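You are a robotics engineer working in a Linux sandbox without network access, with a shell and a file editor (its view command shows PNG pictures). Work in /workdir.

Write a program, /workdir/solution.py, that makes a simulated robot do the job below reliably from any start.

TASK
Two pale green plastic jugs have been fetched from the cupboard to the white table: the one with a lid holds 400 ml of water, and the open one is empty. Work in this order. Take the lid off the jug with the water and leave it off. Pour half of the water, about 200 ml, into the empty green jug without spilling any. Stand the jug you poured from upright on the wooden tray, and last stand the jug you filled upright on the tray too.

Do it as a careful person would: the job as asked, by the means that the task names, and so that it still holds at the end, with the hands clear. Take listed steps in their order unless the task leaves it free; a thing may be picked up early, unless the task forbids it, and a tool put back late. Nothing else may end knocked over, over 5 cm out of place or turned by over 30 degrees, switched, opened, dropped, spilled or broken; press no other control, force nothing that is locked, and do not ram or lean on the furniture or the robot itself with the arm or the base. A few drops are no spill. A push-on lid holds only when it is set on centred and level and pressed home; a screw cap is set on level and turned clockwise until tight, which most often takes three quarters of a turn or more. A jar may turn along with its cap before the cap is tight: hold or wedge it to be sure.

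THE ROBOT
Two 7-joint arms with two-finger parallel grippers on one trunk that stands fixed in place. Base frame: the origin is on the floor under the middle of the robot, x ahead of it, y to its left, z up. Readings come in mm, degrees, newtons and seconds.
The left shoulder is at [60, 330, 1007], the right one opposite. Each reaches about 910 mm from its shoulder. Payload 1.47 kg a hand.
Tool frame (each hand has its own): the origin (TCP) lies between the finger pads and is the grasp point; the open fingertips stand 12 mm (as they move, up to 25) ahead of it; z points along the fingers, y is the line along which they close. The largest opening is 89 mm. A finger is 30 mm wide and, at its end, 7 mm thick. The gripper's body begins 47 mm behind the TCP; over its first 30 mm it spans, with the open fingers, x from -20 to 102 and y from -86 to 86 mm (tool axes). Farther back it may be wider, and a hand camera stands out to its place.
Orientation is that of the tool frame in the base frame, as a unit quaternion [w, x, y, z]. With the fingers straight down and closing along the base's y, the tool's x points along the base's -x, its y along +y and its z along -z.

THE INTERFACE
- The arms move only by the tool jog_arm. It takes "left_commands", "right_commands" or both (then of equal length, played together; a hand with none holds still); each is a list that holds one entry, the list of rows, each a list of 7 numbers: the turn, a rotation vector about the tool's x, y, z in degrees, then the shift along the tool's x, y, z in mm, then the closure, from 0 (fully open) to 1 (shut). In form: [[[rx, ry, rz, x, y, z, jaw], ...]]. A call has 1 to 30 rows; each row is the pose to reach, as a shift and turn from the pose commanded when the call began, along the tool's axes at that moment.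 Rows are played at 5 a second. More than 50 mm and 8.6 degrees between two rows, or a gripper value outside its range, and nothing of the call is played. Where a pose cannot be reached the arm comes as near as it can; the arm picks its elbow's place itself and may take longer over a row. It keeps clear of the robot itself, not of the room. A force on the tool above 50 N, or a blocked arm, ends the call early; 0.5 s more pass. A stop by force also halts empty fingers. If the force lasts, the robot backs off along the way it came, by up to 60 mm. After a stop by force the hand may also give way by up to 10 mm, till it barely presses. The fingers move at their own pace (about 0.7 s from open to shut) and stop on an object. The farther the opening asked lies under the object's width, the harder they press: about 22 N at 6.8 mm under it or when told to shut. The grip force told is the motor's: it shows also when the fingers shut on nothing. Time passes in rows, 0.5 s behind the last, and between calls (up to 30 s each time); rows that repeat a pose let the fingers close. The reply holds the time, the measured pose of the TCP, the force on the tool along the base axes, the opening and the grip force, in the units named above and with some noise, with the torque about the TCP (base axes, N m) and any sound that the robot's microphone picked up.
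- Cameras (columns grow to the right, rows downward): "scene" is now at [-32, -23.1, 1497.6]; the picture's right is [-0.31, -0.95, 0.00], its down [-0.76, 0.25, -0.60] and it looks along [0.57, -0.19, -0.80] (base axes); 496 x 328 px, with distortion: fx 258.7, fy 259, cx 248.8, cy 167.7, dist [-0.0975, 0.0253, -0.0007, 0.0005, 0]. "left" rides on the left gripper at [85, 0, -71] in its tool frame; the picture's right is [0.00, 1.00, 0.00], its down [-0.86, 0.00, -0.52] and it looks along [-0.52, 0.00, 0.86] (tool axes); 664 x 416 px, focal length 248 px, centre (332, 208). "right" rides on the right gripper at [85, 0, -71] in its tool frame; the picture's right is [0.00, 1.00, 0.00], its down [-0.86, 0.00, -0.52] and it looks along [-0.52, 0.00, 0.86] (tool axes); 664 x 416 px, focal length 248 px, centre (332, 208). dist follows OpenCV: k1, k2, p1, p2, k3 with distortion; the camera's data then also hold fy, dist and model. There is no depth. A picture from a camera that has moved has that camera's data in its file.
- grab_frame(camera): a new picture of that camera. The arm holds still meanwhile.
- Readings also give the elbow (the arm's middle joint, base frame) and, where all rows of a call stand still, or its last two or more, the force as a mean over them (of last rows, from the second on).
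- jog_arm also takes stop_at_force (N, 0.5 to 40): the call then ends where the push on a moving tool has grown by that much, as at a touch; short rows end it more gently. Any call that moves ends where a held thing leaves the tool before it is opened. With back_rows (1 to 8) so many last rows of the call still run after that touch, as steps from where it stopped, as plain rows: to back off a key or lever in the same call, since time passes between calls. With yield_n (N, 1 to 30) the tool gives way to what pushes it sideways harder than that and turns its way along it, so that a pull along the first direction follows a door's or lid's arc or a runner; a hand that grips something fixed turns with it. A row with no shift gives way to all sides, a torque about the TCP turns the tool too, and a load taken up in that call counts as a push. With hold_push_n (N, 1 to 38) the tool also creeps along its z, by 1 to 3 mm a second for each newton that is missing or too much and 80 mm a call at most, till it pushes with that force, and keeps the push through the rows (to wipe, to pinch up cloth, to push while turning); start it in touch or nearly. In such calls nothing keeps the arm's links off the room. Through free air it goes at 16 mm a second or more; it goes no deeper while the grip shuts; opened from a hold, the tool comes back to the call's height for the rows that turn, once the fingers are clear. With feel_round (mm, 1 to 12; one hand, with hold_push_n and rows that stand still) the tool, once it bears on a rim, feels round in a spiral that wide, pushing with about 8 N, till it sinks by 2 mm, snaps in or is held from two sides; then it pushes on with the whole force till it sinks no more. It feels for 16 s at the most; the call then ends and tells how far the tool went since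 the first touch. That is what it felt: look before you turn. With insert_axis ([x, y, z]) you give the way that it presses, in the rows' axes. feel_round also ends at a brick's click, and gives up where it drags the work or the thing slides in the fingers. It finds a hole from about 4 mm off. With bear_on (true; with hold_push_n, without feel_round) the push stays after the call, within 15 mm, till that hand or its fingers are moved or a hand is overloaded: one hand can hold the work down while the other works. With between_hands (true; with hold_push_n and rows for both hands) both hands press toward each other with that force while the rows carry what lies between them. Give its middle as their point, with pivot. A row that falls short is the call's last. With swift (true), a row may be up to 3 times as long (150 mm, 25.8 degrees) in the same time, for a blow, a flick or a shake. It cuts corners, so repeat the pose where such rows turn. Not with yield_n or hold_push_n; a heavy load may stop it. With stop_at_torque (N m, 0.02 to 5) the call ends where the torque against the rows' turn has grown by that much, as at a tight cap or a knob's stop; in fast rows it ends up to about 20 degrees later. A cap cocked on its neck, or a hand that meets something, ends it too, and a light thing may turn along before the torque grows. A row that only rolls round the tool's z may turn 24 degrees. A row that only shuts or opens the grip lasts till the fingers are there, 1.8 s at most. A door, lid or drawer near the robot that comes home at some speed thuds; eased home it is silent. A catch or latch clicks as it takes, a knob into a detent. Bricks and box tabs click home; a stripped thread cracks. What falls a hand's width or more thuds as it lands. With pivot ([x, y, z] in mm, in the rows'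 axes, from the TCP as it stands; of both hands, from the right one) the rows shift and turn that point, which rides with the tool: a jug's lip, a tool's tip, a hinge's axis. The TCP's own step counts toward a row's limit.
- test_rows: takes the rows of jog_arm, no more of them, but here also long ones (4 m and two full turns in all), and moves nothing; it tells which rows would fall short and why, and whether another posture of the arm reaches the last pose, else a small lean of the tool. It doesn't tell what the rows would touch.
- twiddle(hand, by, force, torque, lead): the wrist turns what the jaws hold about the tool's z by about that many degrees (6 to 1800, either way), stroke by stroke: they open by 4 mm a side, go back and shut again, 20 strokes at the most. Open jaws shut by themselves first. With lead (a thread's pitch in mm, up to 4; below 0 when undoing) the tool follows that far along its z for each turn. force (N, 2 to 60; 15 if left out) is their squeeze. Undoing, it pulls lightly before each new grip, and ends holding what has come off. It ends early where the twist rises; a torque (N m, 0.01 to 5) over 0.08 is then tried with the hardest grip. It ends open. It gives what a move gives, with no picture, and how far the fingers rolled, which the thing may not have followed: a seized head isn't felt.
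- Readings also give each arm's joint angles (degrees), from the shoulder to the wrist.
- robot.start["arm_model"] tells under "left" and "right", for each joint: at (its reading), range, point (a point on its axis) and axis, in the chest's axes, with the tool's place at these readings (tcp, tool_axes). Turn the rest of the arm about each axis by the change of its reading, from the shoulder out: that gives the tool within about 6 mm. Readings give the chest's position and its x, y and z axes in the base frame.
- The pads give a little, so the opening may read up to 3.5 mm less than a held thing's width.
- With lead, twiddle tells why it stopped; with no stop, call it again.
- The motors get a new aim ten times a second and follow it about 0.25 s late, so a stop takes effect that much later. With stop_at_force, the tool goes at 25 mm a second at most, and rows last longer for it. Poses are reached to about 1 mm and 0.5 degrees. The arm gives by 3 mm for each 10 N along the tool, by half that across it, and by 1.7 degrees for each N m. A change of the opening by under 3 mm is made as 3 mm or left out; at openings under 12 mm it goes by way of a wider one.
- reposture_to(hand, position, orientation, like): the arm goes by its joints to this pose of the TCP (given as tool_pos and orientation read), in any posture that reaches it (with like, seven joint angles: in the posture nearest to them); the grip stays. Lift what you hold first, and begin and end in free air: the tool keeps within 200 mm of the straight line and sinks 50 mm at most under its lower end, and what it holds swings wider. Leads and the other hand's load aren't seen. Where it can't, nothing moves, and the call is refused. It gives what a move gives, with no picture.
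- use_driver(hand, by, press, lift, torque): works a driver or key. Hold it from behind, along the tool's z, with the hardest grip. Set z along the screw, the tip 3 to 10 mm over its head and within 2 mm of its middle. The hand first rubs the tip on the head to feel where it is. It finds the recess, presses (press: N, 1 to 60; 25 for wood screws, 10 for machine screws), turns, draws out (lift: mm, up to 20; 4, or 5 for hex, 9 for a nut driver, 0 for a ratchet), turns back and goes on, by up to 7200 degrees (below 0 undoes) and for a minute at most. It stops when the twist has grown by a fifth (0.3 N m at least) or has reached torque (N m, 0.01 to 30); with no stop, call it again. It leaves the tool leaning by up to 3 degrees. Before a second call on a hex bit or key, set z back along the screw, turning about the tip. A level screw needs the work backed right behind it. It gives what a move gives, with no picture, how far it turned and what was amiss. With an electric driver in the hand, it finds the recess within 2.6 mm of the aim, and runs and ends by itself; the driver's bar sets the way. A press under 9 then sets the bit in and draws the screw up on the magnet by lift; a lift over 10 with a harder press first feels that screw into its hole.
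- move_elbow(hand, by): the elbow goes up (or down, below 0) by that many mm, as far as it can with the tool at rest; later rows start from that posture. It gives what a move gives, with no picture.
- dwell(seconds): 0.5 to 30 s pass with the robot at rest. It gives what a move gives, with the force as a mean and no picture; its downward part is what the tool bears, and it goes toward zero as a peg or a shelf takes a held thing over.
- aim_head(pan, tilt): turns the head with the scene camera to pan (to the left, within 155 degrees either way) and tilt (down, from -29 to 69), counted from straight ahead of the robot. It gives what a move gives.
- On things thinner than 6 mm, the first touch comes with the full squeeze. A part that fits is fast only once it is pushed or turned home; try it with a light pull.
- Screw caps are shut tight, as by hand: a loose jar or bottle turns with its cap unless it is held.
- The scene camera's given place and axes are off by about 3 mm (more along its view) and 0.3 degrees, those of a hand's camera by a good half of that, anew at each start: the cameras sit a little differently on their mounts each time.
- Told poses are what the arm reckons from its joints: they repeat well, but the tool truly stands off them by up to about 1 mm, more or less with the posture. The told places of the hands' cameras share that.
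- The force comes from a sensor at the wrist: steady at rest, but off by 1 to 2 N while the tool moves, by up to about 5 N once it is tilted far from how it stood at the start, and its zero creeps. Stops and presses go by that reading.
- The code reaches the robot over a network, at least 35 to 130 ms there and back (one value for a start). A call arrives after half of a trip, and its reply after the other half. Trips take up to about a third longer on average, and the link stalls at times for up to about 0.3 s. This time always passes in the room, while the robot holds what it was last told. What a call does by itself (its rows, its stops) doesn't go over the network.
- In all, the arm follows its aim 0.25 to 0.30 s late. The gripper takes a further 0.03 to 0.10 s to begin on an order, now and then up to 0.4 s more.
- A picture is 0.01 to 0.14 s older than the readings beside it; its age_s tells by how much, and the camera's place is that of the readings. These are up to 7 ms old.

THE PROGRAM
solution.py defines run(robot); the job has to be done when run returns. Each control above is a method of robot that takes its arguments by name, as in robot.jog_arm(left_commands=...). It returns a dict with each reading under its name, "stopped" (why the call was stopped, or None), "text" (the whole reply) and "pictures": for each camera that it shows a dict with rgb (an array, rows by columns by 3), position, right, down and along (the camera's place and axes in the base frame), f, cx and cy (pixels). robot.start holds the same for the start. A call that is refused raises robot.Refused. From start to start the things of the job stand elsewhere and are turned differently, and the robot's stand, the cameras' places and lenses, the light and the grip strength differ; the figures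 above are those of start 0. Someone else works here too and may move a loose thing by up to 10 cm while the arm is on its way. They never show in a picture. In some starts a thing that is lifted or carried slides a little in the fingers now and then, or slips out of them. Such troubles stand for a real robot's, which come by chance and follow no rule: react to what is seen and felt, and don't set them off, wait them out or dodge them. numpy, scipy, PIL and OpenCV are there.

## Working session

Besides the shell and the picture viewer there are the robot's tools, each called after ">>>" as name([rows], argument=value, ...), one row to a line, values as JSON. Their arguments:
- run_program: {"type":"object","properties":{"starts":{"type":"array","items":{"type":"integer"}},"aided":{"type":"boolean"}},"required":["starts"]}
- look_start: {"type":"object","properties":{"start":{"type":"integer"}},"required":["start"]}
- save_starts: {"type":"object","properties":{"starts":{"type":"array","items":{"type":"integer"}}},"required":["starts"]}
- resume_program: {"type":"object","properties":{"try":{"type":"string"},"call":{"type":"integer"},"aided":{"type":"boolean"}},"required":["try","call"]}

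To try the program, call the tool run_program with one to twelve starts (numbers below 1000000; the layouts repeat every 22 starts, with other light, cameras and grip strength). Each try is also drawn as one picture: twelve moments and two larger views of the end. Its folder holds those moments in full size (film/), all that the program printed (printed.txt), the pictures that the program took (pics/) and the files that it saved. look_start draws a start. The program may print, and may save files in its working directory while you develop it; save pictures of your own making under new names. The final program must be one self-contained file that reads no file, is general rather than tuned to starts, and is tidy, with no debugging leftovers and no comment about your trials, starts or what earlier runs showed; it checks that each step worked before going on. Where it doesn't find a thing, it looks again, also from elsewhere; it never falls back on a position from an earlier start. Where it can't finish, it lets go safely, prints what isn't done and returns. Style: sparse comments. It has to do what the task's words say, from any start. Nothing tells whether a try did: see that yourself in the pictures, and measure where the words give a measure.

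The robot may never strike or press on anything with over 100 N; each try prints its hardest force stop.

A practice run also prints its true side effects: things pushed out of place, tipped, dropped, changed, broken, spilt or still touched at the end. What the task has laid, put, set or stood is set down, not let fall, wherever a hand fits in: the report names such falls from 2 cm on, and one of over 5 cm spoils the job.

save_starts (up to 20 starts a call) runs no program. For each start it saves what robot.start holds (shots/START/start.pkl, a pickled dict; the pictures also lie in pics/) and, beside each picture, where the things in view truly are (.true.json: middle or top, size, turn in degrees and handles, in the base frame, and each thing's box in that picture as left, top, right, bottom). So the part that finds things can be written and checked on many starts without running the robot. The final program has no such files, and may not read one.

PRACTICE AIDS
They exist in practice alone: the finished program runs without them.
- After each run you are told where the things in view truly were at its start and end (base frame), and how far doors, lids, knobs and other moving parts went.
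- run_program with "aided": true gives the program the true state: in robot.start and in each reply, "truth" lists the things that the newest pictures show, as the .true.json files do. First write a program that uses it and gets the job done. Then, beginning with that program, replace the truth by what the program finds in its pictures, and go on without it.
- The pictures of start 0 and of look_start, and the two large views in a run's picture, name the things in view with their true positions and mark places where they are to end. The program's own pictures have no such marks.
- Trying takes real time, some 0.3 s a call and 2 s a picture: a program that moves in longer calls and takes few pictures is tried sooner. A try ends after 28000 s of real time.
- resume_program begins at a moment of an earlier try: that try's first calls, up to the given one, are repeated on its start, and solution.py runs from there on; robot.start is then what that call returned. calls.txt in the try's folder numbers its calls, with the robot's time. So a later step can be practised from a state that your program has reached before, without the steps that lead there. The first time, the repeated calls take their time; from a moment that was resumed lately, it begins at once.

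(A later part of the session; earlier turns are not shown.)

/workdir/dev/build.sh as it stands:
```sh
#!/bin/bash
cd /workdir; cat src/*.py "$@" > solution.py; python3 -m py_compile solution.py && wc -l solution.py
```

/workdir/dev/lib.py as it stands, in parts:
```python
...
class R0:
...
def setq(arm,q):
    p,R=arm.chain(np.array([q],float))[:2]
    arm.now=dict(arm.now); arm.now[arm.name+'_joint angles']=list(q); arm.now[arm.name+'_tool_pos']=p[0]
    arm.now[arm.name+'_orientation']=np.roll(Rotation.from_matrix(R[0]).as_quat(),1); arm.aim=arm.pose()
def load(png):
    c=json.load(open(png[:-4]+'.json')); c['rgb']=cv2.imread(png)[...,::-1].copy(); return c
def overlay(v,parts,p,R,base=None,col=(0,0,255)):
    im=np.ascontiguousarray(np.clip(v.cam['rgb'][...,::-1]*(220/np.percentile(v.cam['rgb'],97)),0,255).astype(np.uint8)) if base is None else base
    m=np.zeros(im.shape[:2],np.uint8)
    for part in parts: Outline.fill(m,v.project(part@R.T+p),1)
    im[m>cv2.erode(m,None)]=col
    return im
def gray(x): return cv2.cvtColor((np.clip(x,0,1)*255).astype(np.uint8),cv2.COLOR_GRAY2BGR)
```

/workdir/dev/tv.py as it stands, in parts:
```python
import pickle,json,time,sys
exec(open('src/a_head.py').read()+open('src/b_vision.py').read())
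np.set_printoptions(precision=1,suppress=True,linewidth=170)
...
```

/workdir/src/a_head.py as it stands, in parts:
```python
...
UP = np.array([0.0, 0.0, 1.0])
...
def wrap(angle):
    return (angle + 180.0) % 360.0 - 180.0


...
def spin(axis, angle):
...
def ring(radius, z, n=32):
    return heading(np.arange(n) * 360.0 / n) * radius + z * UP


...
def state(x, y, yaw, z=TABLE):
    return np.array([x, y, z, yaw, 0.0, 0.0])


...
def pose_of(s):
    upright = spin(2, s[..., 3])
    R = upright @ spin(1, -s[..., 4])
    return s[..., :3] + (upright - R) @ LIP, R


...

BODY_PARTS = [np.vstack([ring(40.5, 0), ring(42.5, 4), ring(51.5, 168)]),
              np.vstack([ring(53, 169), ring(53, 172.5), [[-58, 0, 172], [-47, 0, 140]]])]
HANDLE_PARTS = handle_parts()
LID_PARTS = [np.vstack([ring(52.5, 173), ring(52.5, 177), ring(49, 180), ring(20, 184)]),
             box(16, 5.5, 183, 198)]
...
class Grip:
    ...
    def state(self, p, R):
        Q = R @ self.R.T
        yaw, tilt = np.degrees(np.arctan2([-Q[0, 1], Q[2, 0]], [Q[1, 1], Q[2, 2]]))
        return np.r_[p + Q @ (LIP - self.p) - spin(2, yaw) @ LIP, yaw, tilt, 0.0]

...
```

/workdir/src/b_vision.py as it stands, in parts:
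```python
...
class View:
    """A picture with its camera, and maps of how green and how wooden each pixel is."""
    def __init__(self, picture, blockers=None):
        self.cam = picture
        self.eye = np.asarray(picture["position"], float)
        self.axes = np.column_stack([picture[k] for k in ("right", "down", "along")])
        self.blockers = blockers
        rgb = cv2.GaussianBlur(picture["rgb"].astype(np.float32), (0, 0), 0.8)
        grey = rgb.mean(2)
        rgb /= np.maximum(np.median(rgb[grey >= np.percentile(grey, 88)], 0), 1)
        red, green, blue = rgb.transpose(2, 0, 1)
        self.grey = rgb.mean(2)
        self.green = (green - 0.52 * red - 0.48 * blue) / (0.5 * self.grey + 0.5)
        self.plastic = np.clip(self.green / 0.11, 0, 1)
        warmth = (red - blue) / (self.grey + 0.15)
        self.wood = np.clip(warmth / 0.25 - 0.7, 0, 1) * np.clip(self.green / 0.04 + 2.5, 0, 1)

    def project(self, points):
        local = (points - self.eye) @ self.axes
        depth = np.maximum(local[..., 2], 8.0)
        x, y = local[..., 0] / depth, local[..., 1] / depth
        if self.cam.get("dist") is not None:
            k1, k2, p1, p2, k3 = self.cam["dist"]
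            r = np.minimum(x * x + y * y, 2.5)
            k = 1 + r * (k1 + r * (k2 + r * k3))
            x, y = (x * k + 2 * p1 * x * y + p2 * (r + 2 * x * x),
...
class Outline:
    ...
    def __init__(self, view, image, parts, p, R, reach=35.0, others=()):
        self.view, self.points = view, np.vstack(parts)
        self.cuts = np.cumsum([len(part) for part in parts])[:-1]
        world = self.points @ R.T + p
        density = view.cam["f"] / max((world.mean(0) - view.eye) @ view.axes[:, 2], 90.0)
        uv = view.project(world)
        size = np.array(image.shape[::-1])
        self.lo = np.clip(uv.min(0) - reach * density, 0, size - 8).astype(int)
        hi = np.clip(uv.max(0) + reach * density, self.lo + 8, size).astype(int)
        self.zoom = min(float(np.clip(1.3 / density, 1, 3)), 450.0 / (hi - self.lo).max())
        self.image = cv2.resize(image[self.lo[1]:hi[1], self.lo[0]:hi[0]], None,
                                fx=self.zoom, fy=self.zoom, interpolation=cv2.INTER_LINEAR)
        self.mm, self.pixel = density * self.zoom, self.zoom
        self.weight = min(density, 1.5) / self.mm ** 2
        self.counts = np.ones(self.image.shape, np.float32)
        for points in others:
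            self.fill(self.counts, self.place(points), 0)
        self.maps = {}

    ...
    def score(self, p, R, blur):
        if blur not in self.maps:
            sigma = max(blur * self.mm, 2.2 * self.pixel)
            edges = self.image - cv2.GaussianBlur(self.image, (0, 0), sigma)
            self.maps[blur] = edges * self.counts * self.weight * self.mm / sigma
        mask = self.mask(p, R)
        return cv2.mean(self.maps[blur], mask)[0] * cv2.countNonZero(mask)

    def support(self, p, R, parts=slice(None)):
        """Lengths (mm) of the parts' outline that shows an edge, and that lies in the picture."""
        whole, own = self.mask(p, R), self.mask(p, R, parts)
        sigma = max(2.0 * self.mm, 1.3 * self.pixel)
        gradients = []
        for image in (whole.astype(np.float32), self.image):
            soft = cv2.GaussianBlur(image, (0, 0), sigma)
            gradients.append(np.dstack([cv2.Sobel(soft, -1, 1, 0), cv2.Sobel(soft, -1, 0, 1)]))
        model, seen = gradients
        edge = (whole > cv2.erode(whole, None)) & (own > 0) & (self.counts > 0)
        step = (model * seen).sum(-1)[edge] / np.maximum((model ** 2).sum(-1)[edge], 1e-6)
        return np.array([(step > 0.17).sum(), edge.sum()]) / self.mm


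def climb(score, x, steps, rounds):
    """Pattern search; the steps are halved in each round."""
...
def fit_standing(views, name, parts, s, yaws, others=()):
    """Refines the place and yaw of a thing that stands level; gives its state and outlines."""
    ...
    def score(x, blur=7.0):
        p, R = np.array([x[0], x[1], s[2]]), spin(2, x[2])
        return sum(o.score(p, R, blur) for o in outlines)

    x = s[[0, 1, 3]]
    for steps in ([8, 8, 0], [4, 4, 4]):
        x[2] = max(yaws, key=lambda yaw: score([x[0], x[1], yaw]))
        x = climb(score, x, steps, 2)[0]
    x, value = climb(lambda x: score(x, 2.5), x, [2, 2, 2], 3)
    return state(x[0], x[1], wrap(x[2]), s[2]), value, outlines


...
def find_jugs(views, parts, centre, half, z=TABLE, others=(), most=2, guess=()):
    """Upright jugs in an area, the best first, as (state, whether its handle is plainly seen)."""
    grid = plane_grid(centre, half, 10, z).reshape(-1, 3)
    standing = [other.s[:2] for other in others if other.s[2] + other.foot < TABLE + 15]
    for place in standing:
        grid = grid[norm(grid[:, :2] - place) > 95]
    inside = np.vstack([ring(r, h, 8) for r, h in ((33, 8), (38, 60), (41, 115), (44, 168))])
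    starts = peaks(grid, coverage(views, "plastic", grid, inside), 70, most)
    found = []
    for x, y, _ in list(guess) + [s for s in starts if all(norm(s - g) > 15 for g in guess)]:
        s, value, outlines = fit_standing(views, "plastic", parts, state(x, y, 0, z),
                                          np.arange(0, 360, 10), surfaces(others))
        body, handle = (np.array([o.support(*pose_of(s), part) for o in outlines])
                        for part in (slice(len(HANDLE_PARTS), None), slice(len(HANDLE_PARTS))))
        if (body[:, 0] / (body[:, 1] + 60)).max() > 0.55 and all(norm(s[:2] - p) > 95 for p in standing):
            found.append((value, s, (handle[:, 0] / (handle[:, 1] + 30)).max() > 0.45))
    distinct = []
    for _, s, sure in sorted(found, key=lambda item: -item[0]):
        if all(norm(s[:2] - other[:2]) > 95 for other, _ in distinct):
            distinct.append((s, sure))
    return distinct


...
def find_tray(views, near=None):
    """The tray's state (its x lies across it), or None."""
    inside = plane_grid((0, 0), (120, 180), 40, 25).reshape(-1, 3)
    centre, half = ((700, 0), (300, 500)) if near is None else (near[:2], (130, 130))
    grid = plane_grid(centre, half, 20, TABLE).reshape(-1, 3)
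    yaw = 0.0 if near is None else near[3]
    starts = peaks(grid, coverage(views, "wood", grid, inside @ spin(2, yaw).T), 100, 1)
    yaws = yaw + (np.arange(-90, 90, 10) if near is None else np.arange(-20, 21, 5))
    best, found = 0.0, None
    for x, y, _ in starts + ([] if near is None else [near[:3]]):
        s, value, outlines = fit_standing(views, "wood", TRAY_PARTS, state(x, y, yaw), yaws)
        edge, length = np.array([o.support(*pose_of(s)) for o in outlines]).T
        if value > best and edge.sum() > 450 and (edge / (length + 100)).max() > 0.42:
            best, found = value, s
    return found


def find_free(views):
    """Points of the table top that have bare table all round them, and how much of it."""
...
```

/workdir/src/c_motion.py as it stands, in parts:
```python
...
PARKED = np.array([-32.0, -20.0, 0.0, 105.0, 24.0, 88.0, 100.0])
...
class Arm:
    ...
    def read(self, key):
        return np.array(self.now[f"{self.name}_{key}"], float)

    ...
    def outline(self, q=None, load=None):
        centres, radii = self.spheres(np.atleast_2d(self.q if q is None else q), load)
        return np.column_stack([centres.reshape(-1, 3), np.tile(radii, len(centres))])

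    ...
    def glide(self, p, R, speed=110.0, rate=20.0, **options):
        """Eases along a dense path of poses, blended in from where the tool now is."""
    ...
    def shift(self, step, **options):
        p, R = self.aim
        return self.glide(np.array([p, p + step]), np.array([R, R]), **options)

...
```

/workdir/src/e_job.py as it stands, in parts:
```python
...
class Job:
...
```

View /tmp/m.png

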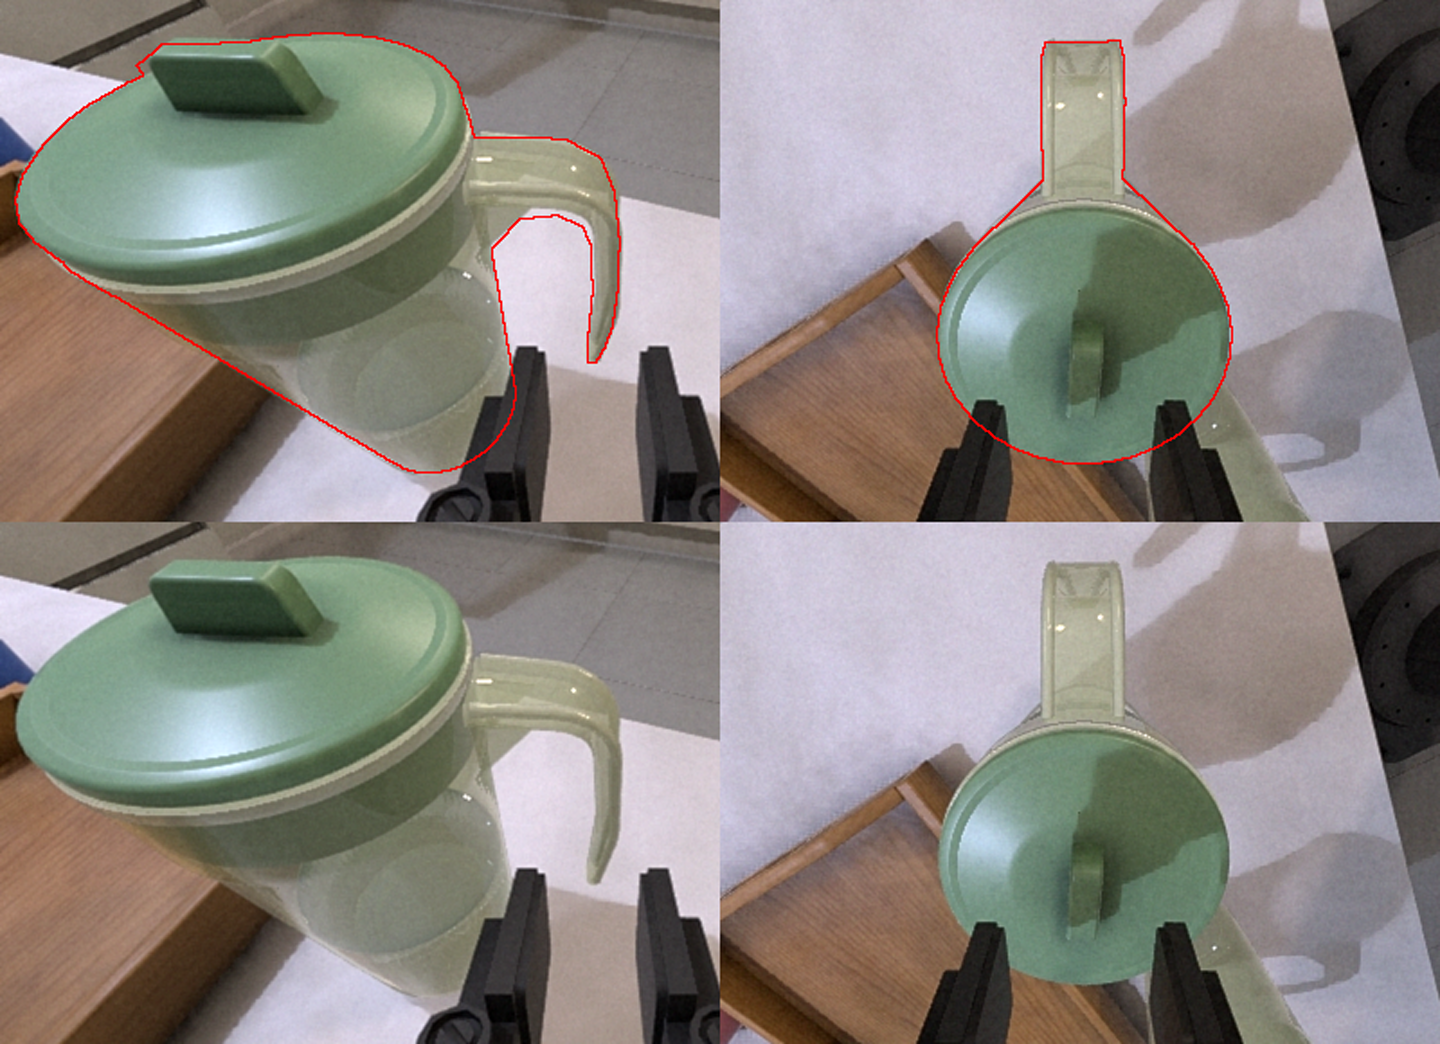

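```bash
cd /workdir && python3 - <<'E'
p='src/a_head.py'; s=open(p).read()
s=s.replace("ring(52.5, 173), ring(52.5, 177), ring(49, 180), ring(20, 184)","ring(52.5, 174), ring(52.5, 180), ring(50, 182), ring(20, 185)")
s=s.replace("ring(40.5, 0), ring(42.5, 4), ring(51.5, 168)","ring(40, 0), ring(42, 4), ring(52, 168)")
open(p,'w').write(s)
p='src/b_vision.py'; s=open(p).read()
s=s.replace('''        self.wood = np.clip(warmth / 0.25 - 0.7, 0, 1) * np.clip(self.green / 0.04 + 2.5, 0, 1)
''','''        self.wood = np.clip(warmth / 0.25 - 0.7, 0, 1) * np.clip(self.green / 0.04 + 2.5, 0, 1)
        self.clear = np.ones(grey.shape, np.float32)
        if picture.get("dist") is None:
            # A hand's own fingers are the dark shapes that reach in from below.
            dark = ((self.grey < 0.38) & (self.green < 0.04) & (warmth < 0.15)).astype(np.uint8)
            dark[:int(0.53 * len(dark))] = 0
            labels = cv2.connectedComponents(cv2.morphologyEx(dark, cv2.MORPH_CLOSE, np.ones((3, 3))))[1]
            fingers = np.isin(labels, labels[-40][labels[-40] > 0]).astype(np.uint8)
            self.clear -= cv2.dilate(fingers, np.ones((5, 5)))
''')
s=s.replace('''        self.image = cv2.resize(image[self.lo[1]:hi[1], self.lo[0]:hi[0]], None,
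                                fx=self.zoom, fy=self.zoom, interpolation=cv2.INTER_LINEAR)
''','''        self.image, self.counts = (cv2.resize(m[self.lo[1]:hi[1], self.lo[0]:hi[0]], None, fx=self.zoom,
                                              fy=self.zoom) for m in (image, view.clear))
''')
s=s.replace("        self.counts = np.ones(self.image.shape, np.float32)\n","")
s=s.replace('''            edges = self.image - cv2.GaussianBlur(self.image, (0, 0), sigma)
''','''            around, share = (cv2.GaussianBlur(m, (0, 0), sigma) for m in (self.image * self.counts, self.counts))
            edges = self.image - around / (share + 1e-3)
''')
s=s.replace("sigma = max(2.0 * self.mm, 1.3 * self.pixel)","sigma = max(2.5 * self.mm, 1.3 * self.pixel)")
s=s.replace('''        p, R = np.array([x[0], x[1], s[2]]), spin(2, x[2])
        return sum(o.score(p, R, blur) for o in outlines)

    x = s[[0, 1, 3]]
    for steps in ([8, 8, 0], [4, 4, 4]):
        x[2] = max(yaws, key=lambda yaw: score([x[0], x[1], yaw]))
        x = climb(score, x, steps, 2)[0]
    x, value = climb(lambda x: score(x, 2.5), x, [2, 2, 2], 3)
    return state(x[0], x[1], wrap(x[2]), s[2]), value, outlines
''','''        # The height is known, but gives a little for the cameras' errors.
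        return sum(o.score(x[:3], spin(2, x[3]), blur) for o in outlines) - 0.8 * (x[2] - s[2]) ** 2

    x = s[:4].copy()
    for steps in ([8, 8, 0, 0], [4, 4, 0, 4]):
        x[3] = max(yaws, key=lambda yaw: score(np.r_[x[:3], yaw]))
        x = climb(score, x, steps, 2)[0]
    x, value = climb(lambda x: score(x, 2.5), x, [2, 2, 1, 2], 3)
    return state(x[0], x[1], wrap(x[3]), s[2]), value, outlines, (x[:3], spin(2, x[3]))
''')
s=s.replace("s, value, outlines = fit_standing(views, \"plastic\", parts, state(x, y, 0, z),\n                                          np.arange","s, value, outlines, pose = fit_standing(views, \"plastic\", parts, state(x, y, 0, z),\n                                                np.arange")
s=s.replace("o.support(*pose_of(s), part)","o.support(*pose, part)")
s=s.replace("s, value, outlines = fit_standing(views, \"wood\"","s, value, outlines, pose = fit_standing(views, \"wood\"")
s=s.replace("o.support(*pose_of(s)) for","o.support(*pose) for")
open(p,'w').write(s)
E
python3 - <<'E'
exec(open('dev/lib.py').read())
ims=[]
s=state(581.3,-308.2,-160); parts=HANDLE_PARTS+BODY_PARTS+LID_PARTS
for n in ('040_left','043_left','059_left','062_left','090_left','093_left','021_right','024_right'):
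    v=View(load(f'runs/013_start0/pics/{n}.png'))
    f,val,o,pose=fit_standing([v],'plastic',parts,s,np.arange(0,360,10))
    print(n,pose[0],f[3],round(val),o[0].support(*pose,slice(8,None)),o[0].support(*pose,slice(8)))
    if n in ('043_left','024_right'): ims.append(np.hstack([overlay(v,parts,*pose),gray(v.clear*(0.3+0.7*v.plastic))]))
r=R0(0); job=Job(r)
for a in job.arms: setq(a,PARKED)
V=[View(load(f'runs/013_start0/pics/{n}.png'),np.vstack([a.outline()[:9 if a.name in n else None] for a in job.arms])) for n in ('009_left','010_right','011_scene')]
F=find_free(V); im=[]
for v in V[1:]:
    b=overlay(v,[],0,0)
    for u in v.project(np.column_stack([F[:,:2],np.full(len(F),710)])).astype(int): cv2.circle(b,tuple(map(int,u)),0,(255,0,0))
    im.append(cv2.resize(b,(664,416)))
ims.append(np.hstack(im))
cv2.imwrite('/tmp/m.png',np.vstack(ims))
E
```

```text
040_left [ 582.8 -306.2  710.8] -159.0 95 [384.3 384.3] [182.9 182.9]
043_left [ 581.3 -305.2  712. ] -157.0 177 [564.2 564.2] [249.6 249.6]
059_left [ 582.3 -306.2  711.5] -160.0 96 [389.6 389.6] [178.6 178.6]
062_left [ 581.3 -305.7  712. ] -157.0 179 [558.4 558.4] [248.9 248.9]
090_left [ 581.8 -305.7  711.2] -158.5 98 [387.8 387.8] [177.7 177.7]
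093_left [ 581.3 -305.7  712. ] -157.0 180 [562.5 562.5] [248. 248.]
021_right [ 580.3 -309.2  710.2] -120.0 107 [455.4 457.7] [154.6 154.6]
024_right [ 580.8 -308.7  709.8] -120.0 133 [400.  408.5] [156.9 156.9]
```

View /tmp/m.png

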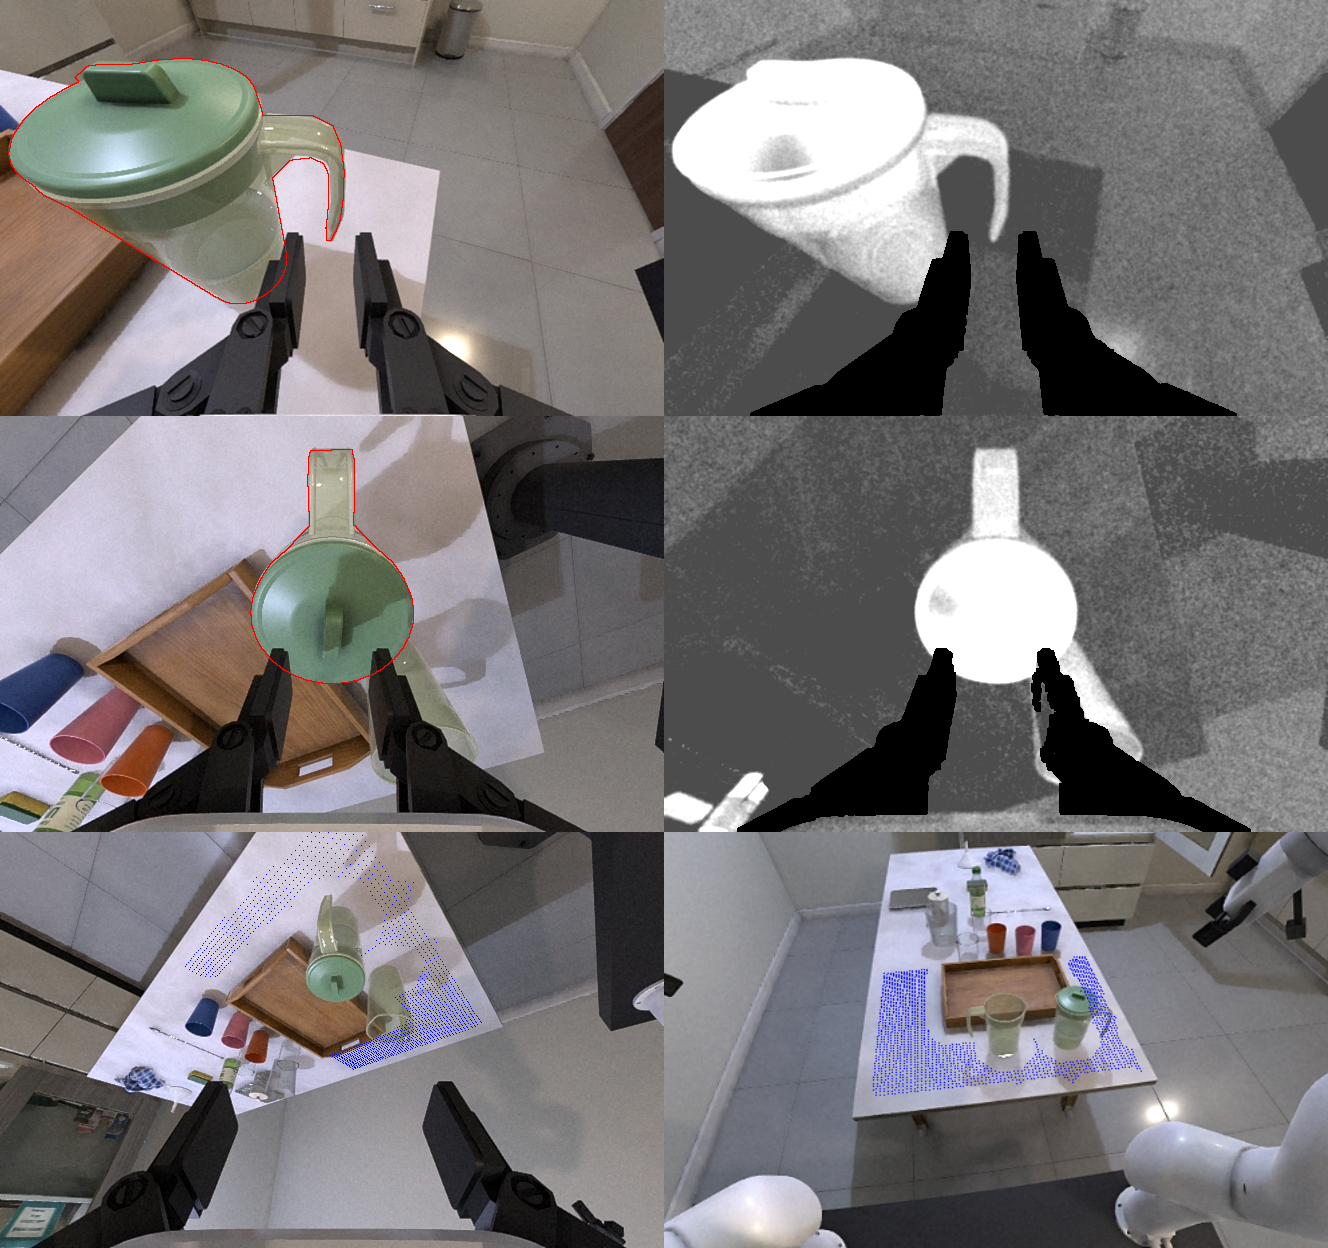

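```bash
cd /workdir && dev/build.sh dev/spy.py
```

```text
1370 solution.py
```

>>> run_program(starts=[0], aided=true)

```text
start 0: the program crashed; ended at 136 s after 73 calls; force stops 0; side effects: jug is still touched; jug/cap is still touched; picture: runs/014_start0/film.png
truly, at the start (base frame, mm): jug middle [570.0, -325.0, 797.0], turned -30.0 degrees; jug middle [584.0, -99.0, 797.0], turned 176.0 degrees; tray top [820.0, -158.0, 719.0], turned -90.0 degrees; jug lid middle [580.0, -308.0, 882.0], turned -30.0 degrees
truly, at the end (base frame, mm): jug middle [567.0, -322.0, 797.0], turned -29.0 degrees; jug middle [584.0, -99.0, 797.0], turned 176.0 degrees; tray top [820.0, -158.0, 719.0], turned -90.0 degrees; jug lid middle [577.0, -306.0, 884.0], turned -69.0 degrees; wooden tray middle [820.0, -158.0, 741.0], turned -90.0 degrees
', 'to pour', 'pour', 'to stand', 'down', 'out'] yaw -166
[18 43s] locate: full jug True 2v [ 580.5 -308.5 -120. ] err [ 0.8 -0.4 -0.5] yaw 0 tilt 0
[20 45s] locate: full jug True 1v [ 580.5 -309.  -120. ] err [ 0.8 -0.9 -0.5] yaw 0 tilt 0
[22 49s] close_in: True r+0 e1.00 c0.08 ['in', 'turn'] yaw -121 gap 10.5 21.8 F [-0.9  0.   0.1]
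   SOUND 23 {'heard': 'pop'}
   SOUND 24 {'heard': 'snap'}
[33 67s] locate: full jug True 2v [ 584.5 -308.  -124. ] err [ 3.6  0.8 -0.5] yaw -1 tilt 0
[36 73s] close_in: False l+1 e1.00 c0.63 ['in', 'to pour', 'pour', 'to stand', 'down', 'out'] yaw -166 gap 23.5 0.1 F [1.4 0.8 3.9]
[41 78s] locate: full jug True 3v [ 582.5 -309.  -124.5] err [ 1.5 -0.1 -0.5] yaw -2 tilt 0
[41 78s] locate_tray: True [ 816.5 -153.5    1. ] err [-3.5  4.5] 1
[41 78s] locate: empty jug True 3v [ 584. -117.   90.] err [ 0.   1.5 -0.5] yaw 4 tilt 0
[41 78s] plan_steadying: l+1 e0.78 c0.51 ['in'] yaw -124
[41 78s] plan_steadying: l+1 e0.85 c0.67 ['in', 'to pour', 'pour', 'to stand', 'down', 'out'] yaw -164
[46 98s] locate: full jug True 2v [ 581. -306. -123.] err [ 0.4  2.6 -0.5] yaw 0 tilt 0
[48 101s] locate: full jug True 1v [ 579.  -306.5 -121. ] err [-1.   1.8 -0.5] yaw 2 tilt 0
[50 103s] locate: full jug True 1v [ 580.  -307.5 -120.5] err [ 0.1  0.7 -0.5] yaw 2 tilt 0
[60 118s] weigh: left -3.49
[62 121s] close_in: True l+1 e0.78 c0.51 ['in'] yaw -124 gap 8.9 21.3 F [-0.1  0.1  3.9]
[62 121s] plan_lid: r+0 e0.88 c0.48 ['in', 'pull', 'to stand', 'down', 'out'] yaw -120
[69 130s] locate: full jug True 2v [ 577.  -305.5 -120. ] err [-0.8  0.6 -0.5] yaw 0 tilt 0
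[71 133s] locate: full jug True 1v [ 577.5 -305.5 -120. ] err [-0.2  0.6 -0.5] yaw 0 tilt 0
Traceback (most recent call last):
  File "solution.py", line 1370, in run
    _run(_Spy(robot))
    ~~~~^^^^^^^^^^^^^
  File "solution.py", line 1305, in run
    step()
    ~~~~^^
  File "solution.py", line 1228, in take_lid_off
    if way is None or not self.close_in(way, jug):
                          ~~~~~~~~~~~~~^^^^^^^^^^
  File "solution.py", line 1341, in g
    out = f(self, *a, **k)
  File "solution.py", line 1115, in close_in
    raise Failure(f"the {arm.name} hand did not get its grip on the {jug.name}")
<run_path>.Failure: the right hand did not get its grip on the full jug
```

```bash
cd /workdir && sed -n 18,28p runs/014_start0/calls.txt | cut -c1-420; sed -n 20,26p runs/013_start0/calls.txt | cut -c1-420; ls runs/014_start0 runs/014_start0/pics | grep -v json | tr '\n' ' '; grep -h -i "pop\|snap\|heard" runs/00*/printed.txt runs/01[0-2]*/printed.txt | head
```

```text
18 42.7 s grab_frame
19 45.0 s jog_arm
20 45.1 s grab_frame
21 47.3 s jog_arm
22 48.6 s jog_arm
23 51.2 s jog_arm
24 52.4 s jog_arm
25 55.2 s jog_arm
26 56.4 s jog_arm
27 58.4 s reposture_to
28 60.2 s reposture_to
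20 48.8 s grab_frame
21 51.1 s jog_arm
22 52.3 s jog_arm
23 54.7 s jog_arm
24 56.0 s jog_arm
25 58.8 s jog_arm
26 60.0 s jog_arm
runs/014_start0: calls.txt film film.png pics printed.txt solution.py  runs/014_start0/pics: 000_left.png 000_right.png 000_scene.png 009_left.png 010_right.png 012_scene.png 015_left.png 016_right.png 017_scene.png 022_right.png 023_scene.png 025_right.png 041_left.png 042_scene.png 050_left.png 051_right.png 052_scene.png 057_left.png 058_scene.png 060_left.png 062_left.png 085_right.png 086_scene.png 088_right.png 
```

View /workdir/runs/014_start0/film.png

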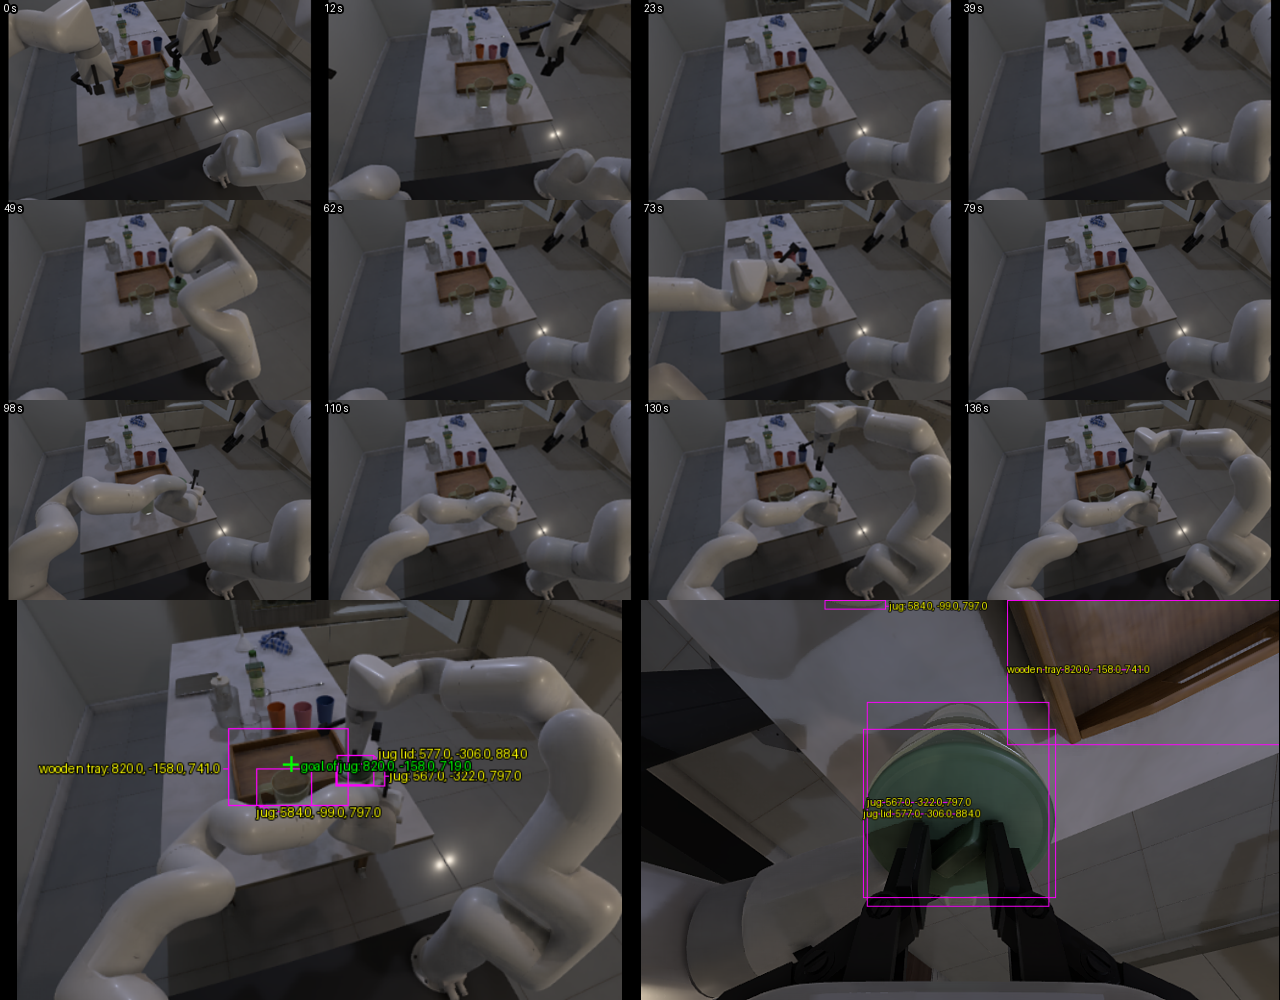

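```bash
cd /workdir && cat > dev/x1.py <<'E'


def run(robot):
    np.set_printoptions(precision=2, suppress=True, linewidth=200)
    a = Arm(robot, "right"); a.jaw = 1.0
    def show(tag):
        h = a.now.get("heard"); a.now = robot.dwell(seconds=0.5)
        print(tag, a.read("mean force"), a.read("ft_torque"), a.read("finger_gap"), h, a.now.get("heard"))
    def yaw():
        print([(t["name"], t["centre"], t["yaw"], t["tilt"]) for t in robot.grab_frame(camera="right")["truth"] if "jug" in t["name"] and t["centre"][1] < -250])
    show("start")
    def twist(by, rate):
        p, R = a.aim
        a.glide(np.array([p] * 20), spin(2, np.linspace(0, by, 20)) @ R, rate=rate)
    for k in range(4):
        twist(-3, 3); show(f"slow {k}")
    yaw()
    for rate in (10, 25, 25):
        twist(30, rate); show(f"+30 at {rate}"); twist(-30, rate); show(f"-30 at {rate}"); yaw()
    for k in range(5):
        a.shift(0.5 * UP); show(f"up {k}")
    for rate in (25, 25):
        twist(40, rate); show(f"+40 at {rate}"); twist(-40, rate); show(f"-40 at {rate}"); yaw()
E
dev/build.sh dev/x1.py
```

```text
1328 solution.py
```

>>> resume_program(try="runs/014_start0", call=22, aided=true)

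```text
start 0: the program ran to its end; ended at 110 s after 45 calls; force stops 0; side effects: jug/cap is still touched; picture: runs/015_start0/film.png
truly, at the start (base frame, mm): jug middle [570.0, -325.0, 797.0], turned -30.0 degrees; jug middle [584.0, -99.0, 797.0], turned 176.0 degrees; tray top [820.0, -158.0, 719.0], turned -90.0 degrees; jug lid middle [580.0, -308.0, 882.0], turned -30.0 degrees
truly, at the end (base frame, mm): jug middle [571.0, -326.0, 797.0], turned -28.0 degrees; jug middle [584.0, -99.0, 797.0], turned 176.0 degrees; tray top [820.0, -158.0, 719.0], turned -90.0 degrees; jug lid middle [581.0, -309.0, 885.0], turned -38.0 degrees; wooden tray middle [820.0, -158.0, 741.0], turned -90.0 degrees
start [-0.92  0.28  0.06] [0.03 0.01 0.01] 10.5 None None
slow 0 [ 0.13 -0.15  0.29] [ 0.04  0.   -0.01] 10.5 pop None
slow 1 [-0.14  0.17  2.53] [0.03 0.03 0.  ] 10.5 None None
slow 2 [-0.01  0.02  0.32] [0.02 0.01 0.  ] 10.5 None None
slow 3 [-0.39  0.1   2.57] [0.03 0.03 0.  ] 10.5 None None
[('jug', [571.0, -326.0, 797.0], -28.0, 0), ('jug lid', [581.0, -309.0, 884.0], -38.0, 0)]
+30 at 10 [-0.04  0.08  2.49] [-0.01  0.06  0.  ] 10.5 None None
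-30 at 10 [ 0.04 -0.08  0.16] [0.02 0.04 0.  ] 10.5 None None
[('jug', [571.0, -326.0, 797.0], -28.0, 0), ('jug lid', [581.0, -309.0, 884.0], -38.0, 0)]
+30 at 25 [-0.14 -0.23  2.54] [-0.01  0.02  0.  ] 10.5 None None
-30 at 25 [-0.4  -0.05  2.52] [0.01 0.07 0.  ] 10.5 None None
[('jug', [571.0, -326.0, 797.0], -28.0, 0), ('jug lid', [581.0, -309.0, 884.0], -38.0, 0)]
+30 at 25 [-0.11 -0.11  0.31] [0.02 0.01 0.  ] 10.5 None None
-30 at 25 [-0.07 -0.15  0.17] [0.02 0.02 0.  ] 10.5 None None
[('jug', [571.0, -326.0, 797.0], -28.0, 0), ('jug lid', [581.0, -309.0, 884.0], -38.0, 0)]
up 0 [ 0.01 -0.06  0.  ] [0.03 0.   0.  ] 10.5 None None
up 1 [ 0.02 -0.1   0.01] [0.03 0.03 0.  ] 10.5 None None
up 2 [ 0.02 -0.15 -0.36] [0.02 0.02 0.  ] 10.5 None None
up 3 [-0.02 -0.17 -0.36] [ 0.02 -0.02  0.  ] 10.5 None None
up 4 [ 0.01 -0.14 -0.32] [0.02 0.01 0.  ] 10.5 None None
+40 at 25 [-0.01 -0.45 -0.21] [ 0.03 -0.04  0.  ] 10.5 None None
-40 at 25 [-0.14 -0.11 -0.33] [ 0.01 -0.01  0.  ] 10.5 None None
[('jug', [571.0, -326.0, 797.0], -28.0, 0), ('jug lid', [581.0, -309.0, 886.0], -38.0, 0)]
+40 at 25 [ 0.01 -0.16 -0.13] [0.03 0.   0.  ] 10.5 None None
-40 at 25 [ 0.03 -0.32 -0.25] [0.04 0.02 0.  ] 10.5 None None
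[('jug', [571.0, -326.0, 797.0], -28.0, 0), ('jug lid', [581.0, -309.0, 885.0], -38.0, 0)]
```

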